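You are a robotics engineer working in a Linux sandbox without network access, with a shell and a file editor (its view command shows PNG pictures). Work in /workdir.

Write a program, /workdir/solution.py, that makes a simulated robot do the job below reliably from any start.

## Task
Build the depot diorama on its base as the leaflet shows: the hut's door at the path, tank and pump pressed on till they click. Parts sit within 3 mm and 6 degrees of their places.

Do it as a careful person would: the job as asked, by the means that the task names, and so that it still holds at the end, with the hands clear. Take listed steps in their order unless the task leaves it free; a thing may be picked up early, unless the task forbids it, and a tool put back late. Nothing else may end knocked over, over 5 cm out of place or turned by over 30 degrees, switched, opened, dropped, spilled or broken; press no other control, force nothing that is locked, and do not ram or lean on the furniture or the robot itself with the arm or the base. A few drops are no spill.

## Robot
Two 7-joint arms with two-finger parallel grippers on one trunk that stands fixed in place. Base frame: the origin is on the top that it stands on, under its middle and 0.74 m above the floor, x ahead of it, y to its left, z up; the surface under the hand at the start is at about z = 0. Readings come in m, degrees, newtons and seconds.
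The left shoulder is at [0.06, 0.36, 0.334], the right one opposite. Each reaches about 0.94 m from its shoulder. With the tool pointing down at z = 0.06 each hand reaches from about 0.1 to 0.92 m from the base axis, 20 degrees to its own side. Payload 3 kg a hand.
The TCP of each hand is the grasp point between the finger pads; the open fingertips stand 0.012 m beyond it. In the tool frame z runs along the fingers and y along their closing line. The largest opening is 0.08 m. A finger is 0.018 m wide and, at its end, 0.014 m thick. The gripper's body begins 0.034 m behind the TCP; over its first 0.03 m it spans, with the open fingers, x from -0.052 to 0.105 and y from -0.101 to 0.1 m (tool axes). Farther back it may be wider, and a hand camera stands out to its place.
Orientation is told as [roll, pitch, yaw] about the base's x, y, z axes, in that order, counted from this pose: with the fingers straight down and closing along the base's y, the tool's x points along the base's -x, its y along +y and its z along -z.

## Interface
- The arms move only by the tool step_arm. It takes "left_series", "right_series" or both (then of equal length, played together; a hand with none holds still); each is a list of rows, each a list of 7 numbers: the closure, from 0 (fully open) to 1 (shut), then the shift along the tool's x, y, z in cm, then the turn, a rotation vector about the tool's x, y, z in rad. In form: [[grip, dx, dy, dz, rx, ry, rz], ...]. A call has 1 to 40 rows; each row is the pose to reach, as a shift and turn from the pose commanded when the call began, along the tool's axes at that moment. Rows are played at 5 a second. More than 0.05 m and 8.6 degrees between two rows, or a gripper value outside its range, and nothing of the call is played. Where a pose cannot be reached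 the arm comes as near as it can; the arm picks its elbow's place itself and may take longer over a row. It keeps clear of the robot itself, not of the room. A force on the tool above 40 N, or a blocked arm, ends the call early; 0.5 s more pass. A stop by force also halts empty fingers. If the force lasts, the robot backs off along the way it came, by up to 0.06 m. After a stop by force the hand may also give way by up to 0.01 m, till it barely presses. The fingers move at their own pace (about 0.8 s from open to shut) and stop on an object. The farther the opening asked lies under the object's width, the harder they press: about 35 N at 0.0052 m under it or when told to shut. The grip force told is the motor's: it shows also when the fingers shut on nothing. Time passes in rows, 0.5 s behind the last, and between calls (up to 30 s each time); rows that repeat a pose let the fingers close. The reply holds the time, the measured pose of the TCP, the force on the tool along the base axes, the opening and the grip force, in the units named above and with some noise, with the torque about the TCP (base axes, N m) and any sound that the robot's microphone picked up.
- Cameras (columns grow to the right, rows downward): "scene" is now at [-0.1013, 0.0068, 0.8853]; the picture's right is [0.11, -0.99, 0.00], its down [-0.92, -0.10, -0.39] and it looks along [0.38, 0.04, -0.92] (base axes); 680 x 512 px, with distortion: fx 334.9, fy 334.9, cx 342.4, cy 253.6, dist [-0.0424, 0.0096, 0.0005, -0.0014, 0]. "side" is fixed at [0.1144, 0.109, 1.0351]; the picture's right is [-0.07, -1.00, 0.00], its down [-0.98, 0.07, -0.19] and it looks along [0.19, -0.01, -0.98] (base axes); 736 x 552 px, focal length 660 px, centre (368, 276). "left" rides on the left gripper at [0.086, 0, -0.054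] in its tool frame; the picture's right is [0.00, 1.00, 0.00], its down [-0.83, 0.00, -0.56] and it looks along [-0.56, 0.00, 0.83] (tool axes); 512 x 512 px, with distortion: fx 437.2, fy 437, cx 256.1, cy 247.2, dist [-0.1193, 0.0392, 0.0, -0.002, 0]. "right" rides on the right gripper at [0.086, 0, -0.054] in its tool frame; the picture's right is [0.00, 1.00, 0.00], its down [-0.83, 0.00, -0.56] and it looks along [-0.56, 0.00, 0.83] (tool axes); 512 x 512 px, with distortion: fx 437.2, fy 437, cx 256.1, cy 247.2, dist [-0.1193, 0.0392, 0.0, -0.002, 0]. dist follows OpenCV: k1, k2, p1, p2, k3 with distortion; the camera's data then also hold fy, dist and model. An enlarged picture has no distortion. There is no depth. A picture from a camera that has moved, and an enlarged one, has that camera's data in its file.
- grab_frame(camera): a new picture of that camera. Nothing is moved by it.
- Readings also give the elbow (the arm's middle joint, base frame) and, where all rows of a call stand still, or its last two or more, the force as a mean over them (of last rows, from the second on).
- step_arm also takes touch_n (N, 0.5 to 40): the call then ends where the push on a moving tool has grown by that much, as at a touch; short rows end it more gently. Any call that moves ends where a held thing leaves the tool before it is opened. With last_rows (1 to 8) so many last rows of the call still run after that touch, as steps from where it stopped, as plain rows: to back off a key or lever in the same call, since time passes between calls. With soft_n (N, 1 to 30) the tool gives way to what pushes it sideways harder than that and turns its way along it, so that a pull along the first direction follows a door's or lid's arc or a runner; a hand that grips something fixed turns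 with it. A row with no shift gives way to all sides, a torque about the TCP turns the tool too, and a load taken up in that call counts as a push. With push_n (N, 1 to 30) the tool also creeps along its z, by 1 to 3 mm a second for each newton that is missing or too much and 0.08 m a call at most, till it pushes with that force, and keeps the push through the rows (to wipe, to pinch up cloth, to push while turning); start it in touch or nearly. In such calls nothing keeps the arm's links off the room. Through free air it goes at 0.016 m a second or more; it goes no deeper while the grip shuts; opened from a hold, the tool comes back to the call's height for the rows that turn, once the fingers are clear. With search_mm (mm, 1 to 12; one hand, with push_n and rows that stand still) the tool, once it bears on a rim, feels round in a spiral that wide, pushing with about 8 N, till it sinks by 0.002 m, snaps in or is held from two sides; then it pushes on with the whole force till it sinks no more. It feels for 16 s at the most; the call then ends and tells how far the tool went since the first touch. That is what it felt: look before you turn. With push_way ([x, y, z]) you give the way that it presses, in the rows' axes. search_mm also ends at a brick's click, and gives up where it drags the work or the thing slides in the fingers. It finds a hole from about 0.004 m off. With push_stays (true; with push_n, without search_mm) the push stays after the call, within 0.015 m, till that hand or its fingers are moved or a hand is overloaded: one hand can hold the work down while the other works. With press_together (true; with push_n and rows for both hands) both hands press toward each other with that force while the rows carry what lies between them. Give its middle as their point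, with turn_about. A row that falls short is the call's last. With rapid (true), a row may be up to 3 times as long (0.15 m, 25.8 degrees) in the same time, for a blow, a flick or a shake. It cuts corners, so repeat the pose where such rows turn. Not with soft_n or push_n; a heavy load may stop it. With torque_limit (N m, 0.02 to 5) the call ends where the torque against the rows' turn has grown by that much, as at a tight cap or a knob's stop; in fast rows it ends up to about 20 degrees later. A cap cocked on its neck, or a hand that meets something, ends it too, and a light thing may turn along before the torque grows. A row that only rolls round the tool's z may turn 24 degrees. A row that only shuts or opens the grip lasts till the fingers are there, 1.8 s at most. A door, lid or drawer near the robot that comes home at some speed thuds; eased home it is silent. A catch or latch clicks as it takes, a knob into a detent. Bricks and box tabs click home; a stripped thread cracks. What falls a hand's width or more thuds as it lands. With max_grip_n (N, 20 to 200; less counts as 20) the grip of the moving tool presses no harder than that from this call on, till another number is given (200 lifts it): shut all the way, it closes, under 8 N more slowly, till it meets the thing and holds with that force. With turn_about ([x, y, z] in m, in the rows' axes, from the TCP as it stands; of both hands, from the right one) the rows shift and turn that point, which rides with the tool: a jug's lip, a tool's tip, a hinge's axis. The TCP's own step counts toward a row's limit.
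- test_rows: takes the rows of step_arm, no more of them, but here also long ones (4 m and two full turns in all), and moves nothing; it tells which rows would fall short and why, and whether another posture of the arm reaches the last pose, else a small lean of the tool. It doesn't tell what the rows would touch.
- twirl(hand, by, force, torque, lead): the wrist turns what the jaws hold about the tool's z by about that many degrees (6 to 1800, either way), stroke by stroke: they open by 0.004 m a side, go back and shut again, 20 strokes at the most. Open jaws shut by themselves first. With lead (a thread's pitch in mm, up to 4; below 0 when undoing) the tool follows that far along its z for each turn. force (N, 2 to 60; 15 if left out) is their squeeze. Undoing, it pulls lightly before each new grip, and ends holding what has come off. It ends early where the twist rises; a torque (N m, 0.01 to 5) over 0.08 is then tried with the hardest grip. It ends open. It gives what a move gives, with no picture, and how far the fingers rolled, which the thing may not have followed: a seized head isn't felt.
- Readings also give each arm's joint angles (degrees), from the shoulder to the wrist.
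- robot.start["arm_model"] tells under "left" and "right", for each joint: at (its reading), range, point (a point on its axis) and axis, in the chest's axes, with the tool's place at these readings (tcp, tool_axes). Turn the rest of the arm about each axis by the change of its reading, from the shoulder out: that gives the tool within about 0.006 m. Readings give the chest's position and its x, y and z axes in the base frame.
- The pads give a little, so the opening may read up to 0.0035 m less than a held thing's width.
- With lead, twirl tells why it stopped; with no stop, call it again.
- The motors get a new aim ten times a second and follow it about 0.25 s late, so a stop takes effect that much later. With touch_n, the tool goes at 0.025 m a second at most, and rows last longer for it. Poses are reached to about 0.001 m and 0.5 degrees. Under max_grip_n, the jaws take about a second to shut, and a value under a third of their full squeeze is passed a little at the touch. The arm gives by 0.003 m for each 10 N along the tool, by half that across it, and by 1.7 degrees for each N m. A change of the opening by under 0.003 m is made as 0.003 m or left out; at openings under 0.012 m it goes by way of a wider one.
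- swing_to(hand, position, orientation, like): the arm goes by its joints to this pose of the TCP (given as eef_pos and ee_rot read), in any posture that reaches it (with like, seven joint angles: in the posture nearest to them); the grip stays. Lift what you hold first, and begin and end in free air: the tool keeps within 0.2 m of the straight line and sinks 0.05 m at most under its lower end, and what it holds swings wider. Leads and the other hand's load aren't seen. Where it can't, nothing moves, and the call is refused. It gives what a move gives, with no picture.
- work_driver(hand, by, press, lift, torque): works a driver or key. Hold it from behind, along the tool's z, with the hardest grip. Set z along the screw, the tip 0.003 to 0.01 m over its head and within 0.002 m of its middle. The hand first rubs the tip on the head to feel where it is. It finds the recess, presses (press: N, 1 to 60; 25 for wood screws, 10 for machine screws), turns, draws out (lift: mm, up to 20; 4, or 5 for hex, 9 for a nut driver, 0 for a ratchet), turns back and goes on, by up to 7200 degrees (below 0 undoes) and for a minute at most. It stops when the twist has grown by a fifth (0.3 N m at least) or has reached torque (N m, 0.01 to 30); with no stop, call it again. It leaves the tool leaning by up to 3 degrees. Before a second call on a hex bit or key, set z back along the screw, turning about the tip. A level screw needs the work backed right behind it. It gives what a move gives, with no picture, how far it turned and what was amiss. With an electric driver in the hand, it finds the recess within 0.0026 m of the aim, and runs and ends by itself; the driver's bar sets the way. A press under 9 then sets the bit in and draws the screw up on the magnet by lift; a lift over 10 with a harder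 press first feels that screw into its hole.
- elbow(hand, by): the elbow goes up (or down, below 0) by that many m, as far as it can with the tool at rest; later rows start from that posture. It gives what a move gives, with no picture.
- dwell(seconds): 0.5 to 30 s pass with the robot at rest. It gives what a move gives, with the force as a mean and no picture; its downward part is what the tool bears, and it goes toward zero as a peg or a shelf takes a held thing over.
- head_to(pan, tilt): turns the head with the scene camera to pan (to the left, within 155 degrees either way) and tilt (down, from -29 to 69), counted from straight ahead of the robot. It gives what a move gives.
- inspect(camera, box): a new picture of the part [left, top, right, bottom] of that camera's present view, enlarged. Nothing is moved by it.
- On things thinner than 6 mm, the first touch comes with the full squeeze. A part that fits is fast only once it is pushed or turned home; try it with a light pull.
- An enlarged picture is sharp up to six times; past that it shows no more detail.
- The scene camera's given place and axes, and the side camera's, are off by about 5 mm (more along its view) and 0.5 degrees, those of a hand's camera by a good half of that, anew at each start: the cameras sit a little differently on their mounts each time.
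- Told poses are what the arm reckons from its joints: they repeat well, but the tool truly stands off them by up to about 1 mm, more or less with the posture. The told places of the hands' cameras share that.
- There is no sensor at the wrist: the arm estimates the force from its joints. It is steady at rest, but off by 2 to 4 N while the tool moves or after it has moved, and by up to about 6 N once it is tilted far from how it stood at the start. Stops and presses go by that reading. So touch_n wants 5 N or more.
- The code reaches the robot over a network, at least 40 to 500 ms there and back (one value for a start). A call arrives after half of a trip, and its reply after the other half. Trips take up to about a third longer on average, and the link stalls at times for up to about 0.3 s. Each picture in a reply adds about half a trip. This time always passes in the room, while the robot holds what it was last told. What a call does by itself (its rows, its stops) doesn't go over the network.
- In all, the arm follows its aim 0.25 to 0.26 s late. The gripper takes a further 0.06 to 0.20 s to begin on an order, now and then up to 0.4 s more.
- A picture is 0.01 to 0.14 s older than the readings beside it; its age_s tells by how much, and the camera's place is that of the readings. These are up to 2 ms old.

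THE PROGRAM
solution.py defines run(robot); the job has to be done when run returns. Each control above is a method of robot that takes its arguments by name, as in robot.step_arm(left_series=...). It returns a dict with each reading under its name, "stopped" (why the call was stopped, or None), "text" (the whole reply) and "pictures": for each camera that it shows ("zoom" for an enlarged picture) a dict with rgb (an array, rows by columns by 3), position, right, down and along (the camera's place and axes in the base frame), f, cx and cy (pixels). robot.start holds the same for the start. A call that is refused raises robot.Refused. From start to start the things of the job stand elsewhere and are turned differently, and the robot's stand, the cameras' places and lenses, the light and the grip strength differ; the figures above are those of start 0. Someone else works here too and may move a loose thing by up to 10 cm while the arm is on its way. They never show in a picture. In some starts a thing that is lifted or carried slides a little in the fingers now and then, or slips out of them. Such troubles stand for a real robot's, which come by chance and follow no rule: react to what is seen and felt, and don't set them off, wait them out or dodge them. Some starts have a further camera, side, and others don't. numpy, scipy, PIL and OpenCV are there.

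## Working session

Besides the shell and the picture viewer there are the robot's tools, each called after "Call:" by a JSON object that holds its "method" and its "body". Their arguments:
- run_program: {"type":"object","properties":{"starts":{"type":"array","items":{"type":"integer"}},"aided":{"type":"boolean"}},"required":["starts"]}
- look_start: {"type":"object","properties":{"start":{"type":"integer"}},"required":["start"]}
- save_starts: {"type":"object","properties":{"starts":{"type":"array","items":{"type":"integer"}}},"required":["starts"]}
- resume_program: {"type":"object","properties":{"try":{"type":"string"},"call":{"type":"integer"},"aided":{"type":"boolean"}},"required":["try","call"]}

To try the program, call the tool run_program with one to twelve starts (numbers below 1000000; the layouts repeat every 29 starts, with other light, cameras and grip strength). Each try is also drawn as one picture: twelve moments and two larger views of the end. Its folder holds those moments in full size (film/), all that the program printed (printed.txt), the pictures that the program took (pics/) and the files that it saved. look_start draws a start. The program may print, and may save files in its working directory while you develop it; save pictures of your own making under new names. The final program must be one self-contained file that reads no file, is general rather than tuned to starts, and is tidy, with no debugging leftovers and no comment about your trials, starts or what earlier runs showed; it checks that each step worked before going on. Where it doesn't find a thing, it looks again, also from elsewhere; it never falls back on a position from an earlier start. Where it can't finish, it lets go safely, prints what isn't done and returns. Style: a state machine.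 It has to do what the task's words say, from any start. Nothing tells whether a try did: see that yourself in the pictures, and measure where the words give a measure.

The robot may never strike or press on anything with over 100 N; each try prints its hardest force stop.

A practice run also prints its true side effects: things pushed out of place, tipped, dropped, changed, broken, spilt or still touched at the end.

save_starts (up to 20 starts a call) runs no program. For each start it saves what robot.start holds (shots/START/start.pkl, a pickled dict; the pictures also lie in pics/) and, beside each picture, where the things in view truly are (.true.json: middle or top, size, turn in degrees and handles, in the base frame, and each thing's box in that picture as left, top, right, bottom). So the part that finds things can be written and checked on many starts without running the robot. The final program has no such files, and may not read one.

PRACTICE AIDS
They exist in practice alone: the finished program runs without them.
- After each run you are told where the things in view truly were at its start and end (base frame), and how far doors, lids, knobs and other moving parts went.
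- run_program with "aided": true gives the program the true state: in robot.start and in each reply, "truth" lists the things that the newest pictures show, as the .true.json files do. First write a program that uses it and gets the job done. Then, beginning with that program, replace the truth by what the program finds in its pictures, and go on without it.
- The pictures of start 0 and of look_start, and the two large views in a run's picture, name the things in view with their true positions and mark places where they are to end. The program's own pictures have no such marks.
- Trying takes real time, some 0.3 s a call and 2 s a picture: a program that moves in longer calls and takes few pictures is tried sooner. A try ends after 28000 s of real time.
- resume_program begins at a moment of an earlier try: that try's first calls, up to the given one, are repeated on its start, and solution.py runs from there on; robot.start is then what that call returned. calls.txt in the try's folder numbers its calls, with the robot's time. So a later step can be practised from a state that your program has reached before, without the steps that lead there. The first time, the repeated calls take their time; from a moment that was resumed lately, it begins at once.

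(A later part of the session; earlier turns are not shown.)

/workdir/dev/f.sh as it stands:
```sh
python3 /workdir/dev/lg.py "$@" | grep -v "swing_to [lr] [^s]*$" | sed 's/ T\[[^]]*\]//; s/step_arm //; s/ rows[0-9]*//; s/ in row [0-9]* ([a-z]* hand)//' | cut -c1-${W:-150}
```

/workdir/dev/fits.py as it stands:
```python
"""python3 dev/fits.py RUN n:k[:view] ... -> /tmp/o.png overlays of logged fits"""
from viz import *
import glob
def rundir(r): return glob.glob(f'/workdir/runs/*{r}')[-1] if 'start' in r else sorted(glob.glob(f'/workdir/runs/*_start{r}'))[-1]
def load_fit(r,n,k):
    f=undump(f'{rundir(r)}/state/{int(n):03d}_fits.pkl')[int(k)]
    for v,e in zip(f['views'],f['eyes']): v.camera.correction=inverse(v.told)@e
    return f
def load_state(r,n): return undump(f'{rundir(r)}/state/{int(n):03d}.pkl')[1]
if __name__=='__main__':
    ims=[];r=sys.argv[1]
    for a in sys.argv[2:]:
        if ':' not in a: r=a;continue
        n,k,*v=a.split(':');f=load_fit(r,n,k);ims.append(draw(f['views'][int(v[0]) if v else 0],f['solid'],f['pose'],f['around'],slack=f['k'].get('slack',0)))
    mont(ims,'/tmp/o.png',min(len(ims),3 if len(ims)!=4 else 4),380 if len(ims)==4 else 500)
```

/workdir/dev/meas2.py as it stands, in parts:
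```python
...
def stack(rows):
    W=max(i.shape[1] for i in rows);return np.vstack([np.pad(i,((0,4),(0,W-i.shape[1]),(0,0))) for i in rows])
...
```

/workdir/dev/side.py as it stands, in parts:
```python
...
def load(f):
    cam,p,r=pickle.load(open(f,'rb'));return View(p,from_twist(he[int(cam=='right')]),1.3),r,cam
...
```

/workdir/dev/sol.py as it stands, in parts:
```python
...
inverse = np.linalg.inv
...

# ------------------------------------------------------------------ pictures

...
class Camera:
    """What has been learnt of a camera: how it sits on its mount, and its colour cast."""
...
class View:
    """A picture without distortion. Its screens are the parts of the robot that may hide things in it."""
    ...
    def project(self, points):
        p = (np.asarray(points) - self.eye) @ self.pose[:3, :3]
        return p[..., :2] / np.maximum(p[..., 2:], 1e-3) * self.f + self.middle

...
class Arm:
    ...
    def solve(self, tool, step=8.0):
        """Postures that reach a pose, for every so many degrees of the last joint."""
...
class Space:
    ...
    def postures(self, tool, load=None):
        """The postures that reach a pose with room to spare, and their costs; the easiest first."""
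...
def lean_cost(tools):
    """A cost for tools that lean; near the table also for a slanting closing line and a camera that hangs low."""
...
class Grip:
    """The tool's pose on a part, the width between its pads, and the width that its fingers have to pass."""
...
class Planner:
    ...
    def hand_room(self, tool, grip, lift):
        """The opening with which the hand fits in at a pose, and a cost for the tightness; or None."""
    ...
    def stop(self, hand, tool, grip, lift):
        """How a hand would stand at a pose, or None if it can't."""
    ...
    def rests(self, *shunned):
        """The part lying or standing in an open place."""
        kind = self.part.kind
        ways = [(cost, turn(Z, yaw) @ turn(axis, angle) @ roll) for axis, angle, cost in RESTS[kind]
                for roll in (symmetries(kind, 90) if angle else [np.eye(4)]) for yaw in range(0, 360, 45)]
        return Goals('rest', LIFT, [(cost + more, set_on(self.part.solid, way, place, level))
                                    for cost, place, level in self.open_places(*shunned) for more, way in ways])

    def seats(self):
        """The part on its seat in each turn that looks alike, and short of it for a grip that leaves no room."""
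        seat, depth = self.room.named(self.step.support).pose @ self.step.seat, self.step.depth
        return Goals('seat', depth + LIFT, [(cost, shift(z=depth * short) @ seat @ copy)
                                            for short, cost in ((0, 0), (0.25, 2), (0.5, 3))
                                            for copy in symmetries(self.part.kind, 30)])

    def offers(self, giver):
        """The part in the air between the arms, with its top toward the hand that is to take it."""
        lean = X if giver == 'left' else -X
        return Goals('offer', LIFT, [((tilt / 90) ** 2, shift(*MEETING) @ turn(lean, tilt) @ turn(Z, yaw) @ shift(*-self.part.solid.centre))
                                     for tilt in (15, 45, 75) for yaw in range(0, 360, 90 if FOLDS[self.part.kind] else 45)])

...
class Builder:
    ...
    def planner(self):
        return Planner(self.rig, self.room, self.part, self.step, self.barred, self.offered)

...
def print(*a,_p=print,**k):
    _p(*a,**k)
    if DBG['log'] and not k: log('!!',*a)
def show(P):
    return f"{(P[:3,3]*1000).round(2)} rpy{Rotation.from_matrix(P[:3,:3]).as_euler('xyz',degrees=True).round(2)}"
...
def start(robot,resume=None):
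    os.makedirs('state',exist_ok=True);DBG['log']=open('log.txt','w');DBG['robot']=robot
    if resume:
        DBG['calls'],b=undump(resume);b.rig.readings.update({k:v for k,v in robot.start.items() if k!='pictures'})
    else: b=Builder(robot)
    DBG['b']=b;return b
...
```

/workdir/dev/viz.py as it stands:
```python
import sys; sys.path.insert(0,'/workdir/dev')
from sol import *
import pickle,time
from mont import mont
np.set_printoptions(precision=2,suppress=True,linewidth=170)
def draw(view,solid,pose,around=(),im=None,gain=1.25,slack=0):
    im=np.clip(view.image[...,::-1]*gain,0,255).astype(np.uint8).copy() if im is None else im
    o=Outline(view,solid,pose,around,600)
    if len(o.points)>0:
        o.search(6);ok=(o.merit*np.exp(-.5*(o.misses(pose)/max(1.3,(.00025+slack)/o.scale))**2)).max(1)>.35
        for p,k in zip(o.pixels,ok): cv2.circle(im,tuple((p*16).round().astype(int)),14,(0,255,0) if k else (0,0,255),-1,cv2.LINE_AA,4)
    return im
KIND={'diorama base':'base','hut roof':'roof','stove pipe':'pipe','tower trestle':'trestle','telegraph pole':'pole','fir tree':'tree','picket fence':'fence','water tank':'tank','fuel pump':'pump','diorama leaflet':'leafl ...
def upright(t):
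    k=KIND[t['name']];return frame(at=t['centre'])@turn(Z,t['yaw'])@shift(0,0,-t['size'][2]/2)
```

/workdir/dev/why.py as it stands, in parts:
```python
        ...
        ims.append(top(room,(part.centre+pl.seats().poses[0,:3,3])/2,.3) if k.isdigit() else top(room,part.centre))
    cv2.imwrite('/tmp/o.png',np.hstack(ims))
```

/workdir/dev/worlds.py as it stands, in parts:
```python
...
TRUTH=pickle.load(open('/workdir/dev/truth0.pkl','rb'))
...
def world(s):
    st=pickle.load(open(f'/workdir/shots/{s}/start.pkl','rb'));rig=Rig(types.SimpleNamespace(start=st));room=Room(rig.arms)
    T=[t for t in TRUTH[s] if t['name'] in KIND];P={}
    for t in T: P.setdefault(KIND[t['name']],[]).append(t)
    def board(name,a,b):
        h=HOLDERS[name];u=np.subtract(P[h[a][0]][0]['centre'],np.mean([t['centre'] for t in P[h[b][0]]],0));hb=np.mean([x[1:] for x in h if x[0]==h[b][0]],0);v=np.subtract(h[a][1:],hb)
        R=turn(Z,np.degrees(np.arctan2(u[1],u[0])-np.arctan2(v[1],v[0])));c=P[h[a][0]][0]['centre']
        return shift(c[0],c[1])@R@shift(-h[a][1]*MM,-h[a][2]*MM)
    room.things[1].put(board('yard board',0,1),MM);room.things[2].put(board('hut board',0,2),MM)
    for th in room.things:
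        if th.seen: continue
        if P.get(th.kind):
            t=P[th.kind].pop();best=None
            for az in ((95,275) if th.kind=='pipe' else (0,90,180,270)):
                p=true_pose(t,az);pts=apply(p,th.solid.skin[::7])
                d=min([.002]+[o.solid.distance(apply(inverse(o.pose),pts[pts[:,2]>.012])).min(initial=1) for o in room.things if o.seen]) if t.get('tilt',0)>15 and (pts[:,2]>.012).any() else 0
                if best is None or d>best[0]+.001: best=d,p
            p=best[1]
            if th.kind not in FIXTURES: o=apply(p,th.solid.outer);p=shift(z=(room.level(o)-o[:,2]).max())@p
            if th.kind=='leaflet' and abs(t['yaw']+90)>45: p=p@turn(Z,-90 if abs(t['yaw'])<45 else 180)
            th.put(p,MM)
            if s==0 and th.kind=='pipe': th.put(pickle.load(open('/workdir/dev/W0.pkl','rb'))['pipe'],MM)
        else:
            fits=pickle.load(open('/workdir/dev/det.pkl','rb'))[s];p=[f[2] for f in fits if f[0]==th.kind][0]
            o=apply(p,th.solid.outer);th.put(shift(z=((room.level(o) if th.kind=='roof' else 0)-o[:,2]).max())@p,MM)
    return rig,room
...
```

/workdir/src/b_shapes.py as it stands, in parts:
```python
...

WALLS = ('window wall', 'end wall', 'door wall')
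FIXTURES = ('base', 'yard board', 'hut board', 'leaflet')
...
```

View /workdir/runs/019_start13/film.png

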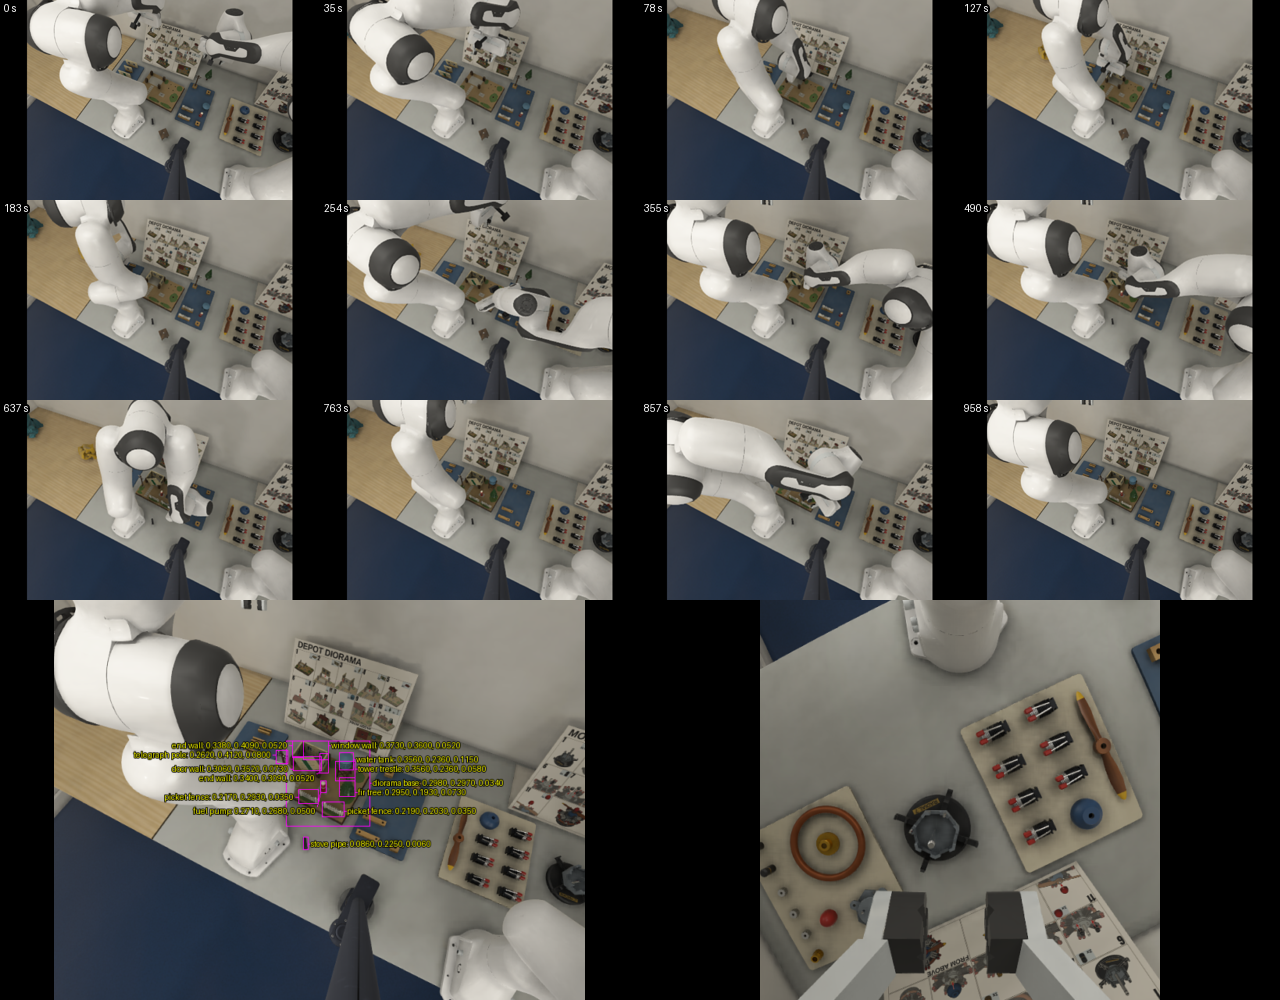

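```bash
cd /workdir/dev && grep -n "def make_leaflet" -A16 ../src/b_shapes.py; cat > tmp1.py <<'EOF'
from worlds import *
ims=[]
for s in (13,11,12,14,0,1,2,3,5,7,18,25):
    st=pickle.load(open(f'/workdir/shots/{s}/start.pkl','rb'));v=View(st['pictures']['scene'],Camera('scene'))
    xs=np.linspace(1.0,.4,150);ys=np.linspace(.9,-.7,400);G=np.stack(np.meshgrid(xs,ys,indexing='ij')+(np.zeros((150,400)),),-1)
    im=cv2.remap(v.rgb,*np.moveaxis(v.project(G).astype(np.float32),-1,0),cv2.INTER_LINEAR)[...,::-1].copy()
    im=np.clip((im-60.)*1.8,0,255).astype(np.uint8)
    for x in (.7,.8): cv2.line(im,(0,int((1-x)*250)),(20,int((1-x)*250)),(0,0,255));cv2.line(im,(380,int((1-x)*250)),(400,int((1-x)*250)),(0,0,255))
    cv2.putText(im,str(s),(25,15),0,.5,(0,255,255));ims.append(im)
cv2.imwrite('/tmp/o.png',np.vstack([np.hstack(ims[i:i+3]) for i in range(0,12,3)]))
for s in range(29):
    T={t['name']:t for t in TRUTH[s]};l=T.get('diorama leaflet');print(s,l and (l['centre'][:2],l['yaw']),T['door wall']['yaw'],T['picket fence']['yaw'],end=' | ')
EOF
rm -f /tmp/o.png; python3 tmp1.py
```

```text
274:def make_leaflet():
275-    face = shift(0, -96, 1) @ turn(X, 62)
276-    prop = np.array([(x, y, z) for x in (-210, 210) for y, z in ((-93, 0), (45, 262), (96, 0))], float)
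277-    figures = (((74, 11), (168, 11), (168, 79), (74, 79)), ((-92, 32), (-10, 13), (13, 49), (-10, 72), (-72, 78)),
278-               ((-201, 209), (-143, 194), (-128, 220), (-183, 231)))
279-    return Solid([('paper', prop), ('paper', apply(face, block((-210, 210), (0, 300), (-2, 0))))]
280-                 + [('figure', apply(face, prism(outline, 0, FILM))) for outline in figures], 10)
281-
282-
283-def make_mast():
284-    post = np.vstack([slab(8, 0, 32, 26, 90, 91), slab(-165, 0, 32, 26, 850, 851)])
285-    return Solid([('robot', piece) for piece in (lathe([(50, 0), (50, 50)]), post, block((-120, 72), (-28, 28), (50, 97)),
286-                                                 block((-170, -70), (-50, 50), (850, 950)))], 8)
287-
288-
289-def make_fingers(opening):
290-    """Both fingers in the tool's frame, so many mm apart."""
0 ([0.622, 0.11], -97.0) -94.0 -95.0 | 1 ([0.631, 0.254], -93.0) -94.0 -94.0 | 2 ([0.632, 0.281], -94.0) -94.0 -94.0 | 3 ([0.635, -0.012], -88.0) -89.0 -89.0 | 4 ([0.638, 0.016], -94.0) -98.0 -94.0 | 5 ([0.648, 0.355], -90.0) -94.0 -90.0 | 6 ([0.667, 0.394], -94.0) -94.0 -95.0 | 7 ([0.62, 0.165], -82.0) -89.0 -84.0 | 8 ([0.637, 0.062], -88.0) -89.0 -85.0 | 9 ([0.641, 0.112], -88.0) -88.0 -85.0 | 10 ([0.615, 0.139], -87.0) -85.0 -89.0 | 11 ([0.567, 0.377], -85.0) -88.0 -85.0 | 12 None -87.0 -86.0 | 13 ([0.573, 0.358], -84.0) -82.0 -84.0 | 14 ([0.618, 0.168], -86.0) -86.0 -87.0 | 15 ([0.635, 0.112], -93.0) -93.0 -93.0 | 16 ([0.634, 0.095], -96.0) -95.0 -95.0 | 17 ([0.646, 0.115], -95.0) -92.0 -95.0 | 18 ([0.612, 0.279], -89.0) -94.0 -88.0 | 19 ([0.624, -0.031], -95.0) -97.0 -95.0 | 20 ([0.64, 0.028], -90.0) -89.0 -90.0 | 21 ([0.624, 0.068], -86.0) -88.0 -87.0 | 22 ([0.654, -0.003], -93.0) -94.0 -94.0 | 23 ([0.635, 0.117], -98.0) -91.0 -95.0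 | 24 ([0.613, 0.332], -87.0) -86.0 -85.0 | 25 ([0.598, 0.459], -84.0) -84.0 -84.0 | 26 ([0.59, 0.389], -90.0) -88.0 -88.0 | 27 ([0.631, 0.434], -95.0) -98.0 -92.0 | 28 ([0.649, 0.194], -91.0) -93.0 -92.0 | 
```

View /tmp/o.png

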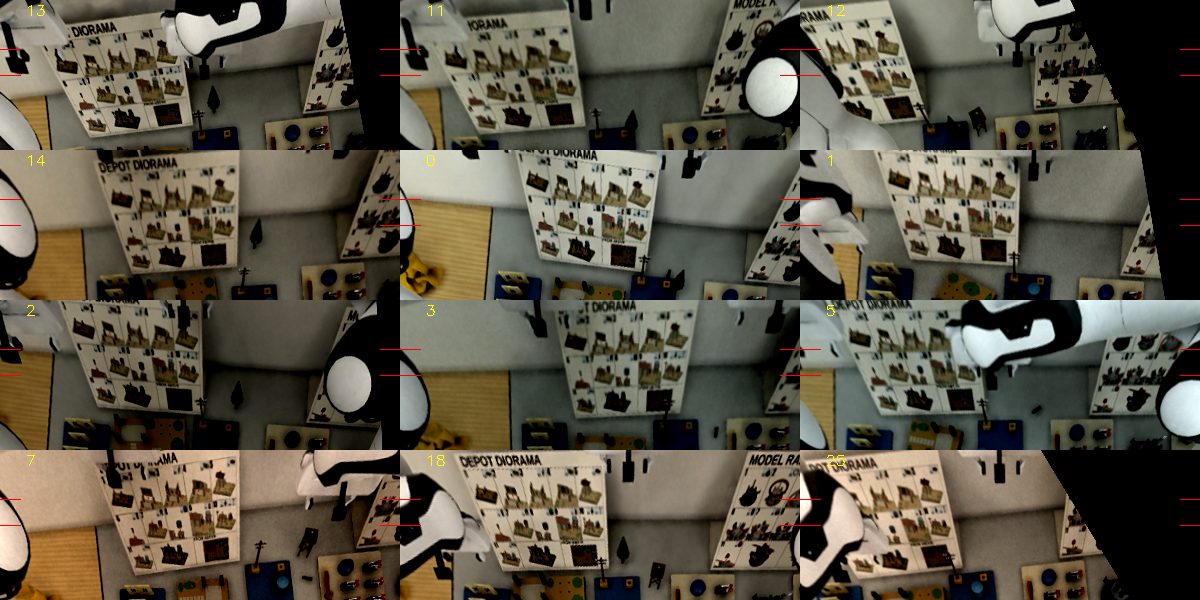

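```bash
cd /workdir/dev && cat > tmp1.py <<'EOF'
from why3 import *
for a in (('13',48),('11',143)):
    b=load_state(*a);pl=b.planner();g=Grip(b.part.solid,inverse(b.in_hand));print(a,show(g.pose),g.width,g.girth,g.possible,'planned',show(b.move.grip.pose),b.move.grip.girth,b.move.leave.opening)
    for G in (pl.seats(),pl.offers(b.hand),pl.rests()):
        T=G.poses@g.pose;c=lean_cost(T)+G.costs;ks=[k for k in np.argsort(c)[:40] if c[k]<np.inf]
        print(G.purpose,len(ks),[(int(bool(pl.hand_room(T[k],g,G.lift))),len(pl.spaces[b.hand].arm.solve(T[k])),len(pl.spaces[b.hand].postures(T[k])[0]),int(bool(pl.stop(b.hand,T[k],g,G.lift)))) for k in ks][:12])
EOF
python3 tmp1.py; bash f.sh 11 5 50-56 | grep -v "inspect\|q=0.5" | head -50
```

```text
('13', 48) [ 1.14  0.23 59.34] rpy[ 179.33  -19.49 -179.63] 0.006168227598906809 0.006168227598906809 True planned [ 4.11  0.05 48.42] rpy[ 179.72  -17.3  -179.75] 0.005672119588652802 0.0176721195886528
seat 6 [(1, 15, 15, 0), (1, 20, 20, 0), (1, 13, 13, 0), (1, 17, 17, 0), (1, 10, 10, 0), (1, 16, 16, 0)]
offer 12 [(1, 18, 16, 1), (1, 22, 18, 1), (1, 28, 24, 1), (1, 22, 14, 1), (1, 17, 11, 1), (1, 19, 13, 1), (1, 25, 25, 1), (1, 26, 13, 1), (1, 15, 7, 1), (1, 21, 10, 1), (1, 28, 22, 0), (1, 21, 11, 1)]
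rest 0 []
('11', 143) [  1.19   0.09 121.58] rpy[ 179.61  -29.8  -179.8 ] 0.0072661887689928605 0.00735371870313738 True planned [  1.5   0.  121.6] rpy[180. -30. 180.] 0.007004337078651798 0.019004337078651796
seat 6 [(1, 0, 0, 0), (1, 10, 4, 0), (1, 0, 0, 0), (1, 10, 4, 0), (1, 0, 0, 0), (1, 10, 2, 0)]
offer 12 [(1, 17, 15, 1), (1, 28, 28, 1), (1, 21, 15, 1), (1, 24, 15, 1), (1, 19, 13, 1), (1, 24, 24, 1), (1, 22, 13, 1), (1, 24, 14, 1), (1, 13, 7, 1), (1, 28, 16, 0), (1, 20, 12, 1), (1, 15, 9, 1)]
rest 0 []
[5] SLIDE base call=29 t=97 cpu=79
 30 {'touch_n': 22} r [293.32 320.19 56.9] F[2.2 -2.3 -0.6] o14.1 stopped: touch 
 31 r [292.82 319. 58.9] F[-1. 0.6 -1.] o25.9 
 32 r [300.22 320.4 118.4] F[-1.9 0. -2.3] o25.9 
!! Could not slide the base a little to make that room: the base met something.
[50] REACH door wall call=143 t=288 cpu=102
 144 l [340.53 325.27 125.69] F[-1. 4.1 -1.4] o17.9 {'stops so far': '1, the hardest at 46 N'}
 145 swing_to l [341.03 324.47 176.19] F[0.2 2.7 -2.3] o17.9 dq1 {'stops so far': '1, the hardest at 46 N'}
 146 swing_to l [364.76 456.08 213.19] F[0. 2.7 -0.4] o17.9 dq0 {'stops so far': '1, the hardest at 46 N'}
 147 swing_to l [296.25 608.44 210.29] F[-1.3 3.1 -0.8] o17.9 dq1 {'stops so far': '1, the hardest at 46 N'}
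 148 swing_to l [296.55 608.64 110.68] F[0.1 2.9 -0.1] o17.9 dq2 {'stops so far': '1, the hardest at 46 N'}
 fit#0 review hut board q=0.49 n=531 d=[-4.22 1.04 0.01] [-0.09 0. -0.12]
!! Could not go to the part and check that it is still there: the door wall is gone from its place.
[51] RECOVER door wall call=149 t=298 cpu=103
[52] LOCATE door wall call=149 t=298 cpu=103
 150 swing_to l [255.59 554.48 287.91] F[-1.8 2.7 -1.] o17.9 dq1 {'stops so far': '1, the hardest at 46 N'}
 fit#0 review roof q=0.76 n=263 d=[-2.06 1.22 -2.63] [0.48 3.34 0.89]
 fit#1 search hut board q=0.78 n=753 d=[-3.71 0.69 -1.28] [-0.01 0.03 -0.95]
[53] PLAN door wall call=151 t=300 cpu=104
 move seat left cost 3.7 lean 15/15 w5.4 open17 grip [-0.78 0. 44.9] rpy[180. 15. 180.]
[54] REACH door wall call=151 t=300 cpu=106
 152 l [255.78 554.64 287.46] F[-1.7 2.7 -1.3] o17.9 {'stops so far': '1, the hardest at 46 N'}
 153 swing_to l [298.83 577.27 201.68] F[-1.9 1. -2.4] o17.9 dq2 {'stops so far': '1, the hardest at 46 N'}
 154 swing_to l [291.49 607.17 109.38] F[-1.5 1.7 -3.] o17.9 dq0 {'stops so far': '1, the hardest at 46 N'}
 fit#0 review base q=0.70 n=122 d=[0.85 -0.84 0.17] [-0.07 -0.03 0.01]
 fit#1 review hut board q=0.60 n=446 d=[0.53 0.46 0.19] [0.01 0.02 0.27]
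 fit#2 review door wall q=0.29 n=378 d=[2.97 0.32 -0.15] [0.57 0.88 3.65]
!! Could not go to the part and check that it is still there: the door wall is gone from its place.
[55] RECOVER door wall call=155 t=311 cpu=107
[56] LOCATE door wall call=155 t=311 cpu=107
 156 swing_to l [292.73 708.1 265.31] F[-0.1 3.9 -0.9] o17.9 dq1 {'stops so far': '1, the hardest at 46 N'}
 fit#0 review base q=0.72 n=150 d=[0.2 -0.39 -0.26] [-0.04 0.04 -0.02]
 fit#1 review hut board q=0.66 n=757 d=[-0.94 0.52 0.39] [0.07 0.04 -0.17]
 fit#2 review roof q=0.83 n=206 d=[2.3 2.59 5.89] [-0.72 -3.21 -0.52]
 158 swing_to l [353.28 611.02 397.] F[-2.7 3.1 -2.7] o17.9 dq1 {'stops so far': '1, the hardest at 46 N'}
 159 swing_to l [331.04 459.92 547.27] F[-0.9 3.5 0.] o17.9 dq2 {'stops so far': '1, the hardest at 46 N'}
 fit#3 review base q=0.68 n=280 d=[0.96 -2.03 -0.92] [-0.04 -0.12 -1.04]
 fit#4 review yard board q=0.86 n=179 d=[-3.89 -3.22 0.98] [-0.17 -0.35 -0.45]
 fit#5 review hut board q=0.60 n=78 d=[2.98 -5.44 2.08] [0.21 0.12 -1.]
 fit#6 review leaflet q=0.81 n=302 d=[0.25 -3.16 3.58] [-0.15 1.11 -0.92]
 fit#7 review base q=0.78 n=265 d=[-1.12 -4.19 1.57] [-0.1 -0.04 -0.67]
 fit#8 review yard board q=0.81 n=437 d=[-4.06 -4.19 2.3] [-0.11 0.28 -0.59]
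 fit#9 review base q=0.78 n=270 d=[-1.03 -4.19 1.46] [0.03 -0.01 -0.65]
 fit#10 review hut board q=0.75 n=260 d=[3.03 -1.97 -2.8] [-0.35 -0.42 -0.67]
 fit#11 review leaflet q=0.75 n=289 d=[-1.85 -3.84 4.2] [-0.81 1.62 -0.57]
 fit#14 review base q=0.77 n=285 d=[-0.9 -4.22 1.21] [0.05 -0.03 -0.63]
 fit#15 review yard board q=0.85 n=559 d=[-4.25 -4.34 2.89] [-0.19 0.27 -0.58]
 fit#16 review leaflet q=0.74 n=325 d=[-2.8 -3.96 5.26] [-0.57 1.46 -0.33]
 fit#17 review base q=0.77 n=162 d=[-0.78 -4.15 1.3] [0.03 0.2 -0.65]
 fit#18 review yard board q=0.94 n=134 d=[-2.8 -4.08 0.65] [0.14 -0.01 -0.64]
```

```bash
cd /workdir/dev && rm -f /tmp/o.png; python3 fits.py 11 50:0 54:2 52:1; bash f.sh 11 35-39 | grep -v "inspect\|q=0.5" | cut -c1-130 | head -24; grep -n "at 46 N" ../runs/019_start11/log.txt | head -1 | cut -c1-250;  grep -n -B2 "at 50 N" ../runs/019_start12/log.txt | head -3 | cut -c1-250
```

```text
[35] CARRY end wall call=107 t=234 cpu=94
 108 swing_to l [348.89 596.25 254.94] F[-3.2 3. -1.7] o0.0 dq1 stopped (left hand): the held thing left the tool {'heard': 'thud'
!! Could not bring it to its goal: stopped (left hand): the held thing left the tool; the commanded pose is now the measured one.
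 move seat left cost 1.0 lean 30/30 w5.5 open17 grip [1.5 -0.1 50.99] rpy[179.67 -29.95 -179.76]
[36] RECOVER end wall call=108 t=236 cpu=94
[37] LOCATE end wall call=108 t=236 cpu=94
 fit#0 review hut board q=0.64 n=684 d=[0.07 -0.94 0.58] [0.03 0.03 -0.13]
 fit#1 review door wall q=0.75 n=158 d=[-0.13 0.63 -0.33] [0.15 0.15 0.08]
 fit#2 review base q=0.70 n=317 d=[-0.81 -2.41 0.78] [0.04 -0.07 -0.78]
 fit#3 review yard board q=0.86 n=180 d=[-4.08 -3.24 1.13] [-0.19 -0.34 -0.45]
 fit#4 review hut board q=0.69 n=77 d=[2.3 -3. 1.61] [0.44 0.27 -0.78]
 fit#5 review leaflet q=0.81 n=302 d=[0.04 -3.24 3.83] [-0.13 1.12 -0.94]
 fit#6 review base q=0.79 n=273 d=[-1.57 -4.2 1.28] [-0.01 0.03 -0.72]
 fit#7 review yard board q=0.82 n=436 d=[-4.23 -4.26 2.47] [-0.12 0.28 -0.59]
 fit#8 review base q=0.79 n=276 d=[-1.52 -4.25 1.21] [0.1 0. -0.66]
 fit#9 review hut board q=0.77 n=236 d=[1.63 -0.79 -3.14] [-0.34 -0.64 -0.65]
 fit#10 review leaflet q=0.75 n=289 d=[-2.19 -4.01 4.56] [-0.81 1.62 -0.58]
 fit#11 search end wall q=0.74 n=87 d=[-4.89 -6.52 6.99] [-0.86 -1.66 1.41]
 fit#12 search end wall q=0.77 n=88 d=[-5.41 -6.22 6.19] [-0.68 -2.15 -8.46]
 fit#13 review hut board q=0.65 n=724 d=[-0.11 0.89 -0.51] [-0.02 -0.02 -0.]
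 fit#14 review end wall q=0.72 n=118 d=[-2.35 4.17 0.27] [-0.39 0.05 1.]
 fit#15 review door wall q=0.87 n=210 d=[0.11 -0.55 0.41] [-0.17 -0.05 -0.]
[38] PLAN end wall call=117 t=249 cpu=98
 move seat left cost 2.5 lean 15/15 w5.4 open17 grip [0.78 0. 44.9] rpy[-180. -15. -180.]
375:  140 step_arm {'push_n': 12} l [323.9  323.64  68.08] F[-2.3  2.3 -1.7] o5.1 rows5 T[-0.22 -0.04  0.05] stopped in row 2 (left hand): the force on the tool passed its limit at 46 N (the readings are from after the stop) {'stops so far': '1, the 
606-[86] INSERT trestle call=251 t=499 cpu=72
607-  252 step_arm {'touch_n': 6} l [174.15 505.1  105.75] F[-0.6  0.2  1.1] o45.2 rows6 T[ 0.02  0.01 -0.03] stopped in row 5 (left hand): touch 
608:  253 step_arm {'push_n': 12, 'search_mm': 2} l [173.05 503.79  89.15] F[2.1 0.6 2.5] o45.2 rows5 T[ 0.22  0.16 -0.06] stopped in row 5 (left hand): the force on the tool passed its limit at 50 N (the readings are from after the stop) {'the left 
```

View /tmp/o.png

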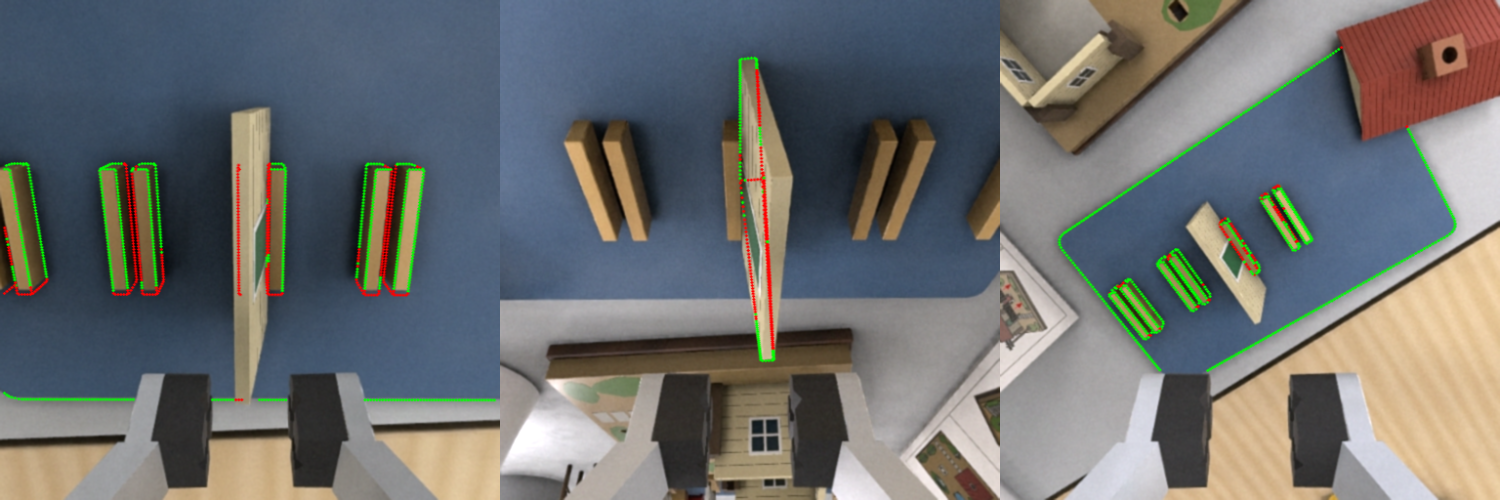

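```bash
cd /workdir/dev && bash f.sh 12 135-137 | cut -c1-150 | tail -12; cat t_hold.py | head -30; grep -n "def make_tree" -A10 ../src/b_shapes.py;  grep -n "def make_board" -A8 ../src/b_shapes.py
```

```text
 399 swing_to l [436.58 212.24 234.6] F[4.1 0.4 1.3] o57.5 dq2 {'stops so far': '1, the hardest at 50 N'}
 400 swing_to l [436.28 212.43 74.3] F[2.3 0.4 0.3] o57.5 dq1 {'stops so far': '1, the hardest at 50 N'}
 fit#0 review yard board q=0.85 n=368 d=[0.19 -0.45 -0.33] [0.04 -0.06 -0.02]
 fit#1 review tree q=0.73 n=258 d=[-0.53 -0.56 -0.17] [0.14 -0.01 0.79]
[136] GRASP tree call=401 t=797 cpu=103
 402 l [435.46 226.77 65.39] F[3.2 0.6 0.4] o57.5 {'stops so far': '1, the hardest at 50 N'}
 403 {'touch_n': 7} l [431.96 262.37 43.39] F[4.4 -0.9 -0.3] o57.5 {'stops so far': '1, the hardest at 50 N'}
 404 l [432.06 262.37 43.59] F[4.1 -0.7 -0.5] o0.0 {'stops so far': '1, the hardest at 50 N'}
 405 l [432.06 262.37 43.49] F[4.1 -0.8 -0.4] o58.1 {'stops so far': '1, the hardest at 50 N'}
!! Could not grip it and lift it: the fingers did not close on the tree.
[137] RECOVER tree call=405 t=806 cpu=103
 406 {'touch_n': 25} l [436.76 211.47 74.99] F[1.7 -0.2 0.8] o58.1 {'stops so far': '1, the hardest at 50 N'}
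from fits import *
bare=make_board([]);H=[(-52,122,28,24,24),(49,123,26,26,24),(49,-121,26,26,24),(-38.3,-62,76,16,22),(-38.3,-122,76,16,22)]
R=[[] for _ in H];cnt=0
for fn in [f for r in sorted(glob.glob('/workdir/runs/01[678]_*')) for f in sorted(glob.glob(r+'/state/*_fits.pkl'))]:
    for f in undump(fn):
        v=f['views'][0]
        if NAMES.get(id(f['solid']))!='yard board' or v.camera.name=='scene' or v.eye[2]>.42: continue
        v.camera.correction=inverse(v.told)@f['eyes'][0];blocks=[(Solid([('holder',slab(x,y,a,b,8,t))]),f['pose']) for x,y,a,b,t in H]
        g=fit_pose(bare,f['pose'],[v],f['around']+blocks,.012,leeway(8,.3,.1,3),flat_on_table(f['pose']))
        if g.quality<.7 or np.sqrt(np.diag(np.linalg.inv(g.information+leeway(8,.3,.1,3))))[:2].max()>.0006: continue
        for i,(x,y,a,b,t) in enumerate(H):
            S=blocks[i][0];h=fit_pose(S,g.pose,[v],f['around']+[(bare,g.pose)],.008,leeway(4,.7,.1,.2),slack=.0004)
            if h.quality>.55 and h.points>60:
                o=Outline(v,S,h.pose,f['around']+[(bare,g.pose)],300);o.search(int(.003/o.scale)+2);m=o.misses(h.pose);k=(o.merit*np.exp(-.5*(m*o.scale/.002)**2)).argmax(1);m=m[np.arange(len(m)),k];w=o.merit[np.arange(len(m)),k]
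                sl=o.slopes(h.pose,np.zeros(3))[:,:3]@h.pose[:3,:3];sg=np.sign(o.points-S.centre)*(np.abs(np.abs(o.points-S.centre)-(S.high-S.centre))<1e-5)
                A=np.c_[sl[:,:2],sl[:,:2]*sg[:,:2]/2,sl[:,2]*(sg[:,2]>0)]*MM
                sol=np.linalg.solve((A.T*w)@A+np.eye(5),A.T@(w*m));c=apply(inverse(g.pose)@h.pose,S.centre)/MM
                R[i].append(np.r_[c[:2],a,b,t+c[2]-S.centre[2]/MM]+sol)
for r in R: r=np.array(r);print(len(r),np.median(r,0),r.std(0))
243:def make_tree():
244-    tiers = [('fir', lathe([(23 - 3.05 * k, 48 + 12 * k), (0.3, 78 + 12 * k)])) for k in range(5)]
245-    return Solid([('bark', lathe([(3.7, 0), (4.9, 1.8), (4.9, 48)]))] + tiers)
246-
247-
248-def make_pole():
249-    foot = np.vstack([slab(0, 0, 10.4, 6.4, 0, 22.5), slab(0, 0, 12, 6.4, 1, 21.5), slab(0, 0, 10.4, 8, 1, 21.5)])
250-    pieces = [('foot', foot), ('bark', lathe([(3.9, 22.5), (3.3, 140)]))]
251-    for width, z, stands in ((40, 130, (10, 17)), (30, 116, (5, 12))):
252-        pieces.append(('bark', slab(0, 0, width, 4, z - 2, z + 2)))
253-        pieces += [('picket', lathe([(1.3, z + 2), (2, z + 4.5), (1, z + 7.5)], s * x, 0, 6))
267:def make_board(holders):
268-    a = np.radians(np.arange(0, 91, 30))
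269-    rim = [(sx * (80 + 10 * c), sy * (140 + 10 * s)) for sx, sy in SQUARE for c, s in zip(np.cos(a), np.sin(a))]
270-    return Solid([('board', prism(rim, 0, 8))] + [('holder', slab(x, y, wx, wy, 8, top))
271-                                                  for x, y, wx, wy, top in holders], 4)
272-
273-
274-def make_leaflet():
275-    face = shift(0, -96, 1) @ turn(X, 62)
```

```bash
cd /workdir/dev && sed -e "s/^bare=.*/bare=make_board([]);H=[(0,y+s,52,6,22) for y in (126,74,22,-30) for s in (-6.3,6.3)]/; s/'yard board'/'hut board'/; s/01\[678\]_/01[89]_/" t_hold.py > t_hold2.py && timeout 550 python3 t_hold2.py
```

```text
38 [ -0.37 119.9   50.15   5.94  20.77] [0.57 0.75 0.58 0.31 0.51]
32 [ -0.27 132.46  50.16   6.    20.47] [0.53 0.36 0.35 0.41 0.64]
28 [-0.31 67.85 50.21  5.77 20.68] [0.65 1.05 0.79 0.27 0.97]
34 [-0.19 80.57 50.44  5.87 20.66] [0.63 0.6  0.72 0.31 1.19]
34 [-0.18 15.73 50.6   6.05 20.5 ] [1.01 0.85 0.72 0.87 1.38]
31 [-0.4  28.3  50.82  6.17 20.14] [0.79 0.87 0.79 0.28 0.76]
25 [ -0.37 -36.52  50.25   5.83  20.46] [0.7  0.59 0.4  0.29 0.51]
48 [ -0.21 -23.7   50.25   5.77  20.84] [0.7  0.78 0.63 0.5  0.74]
```

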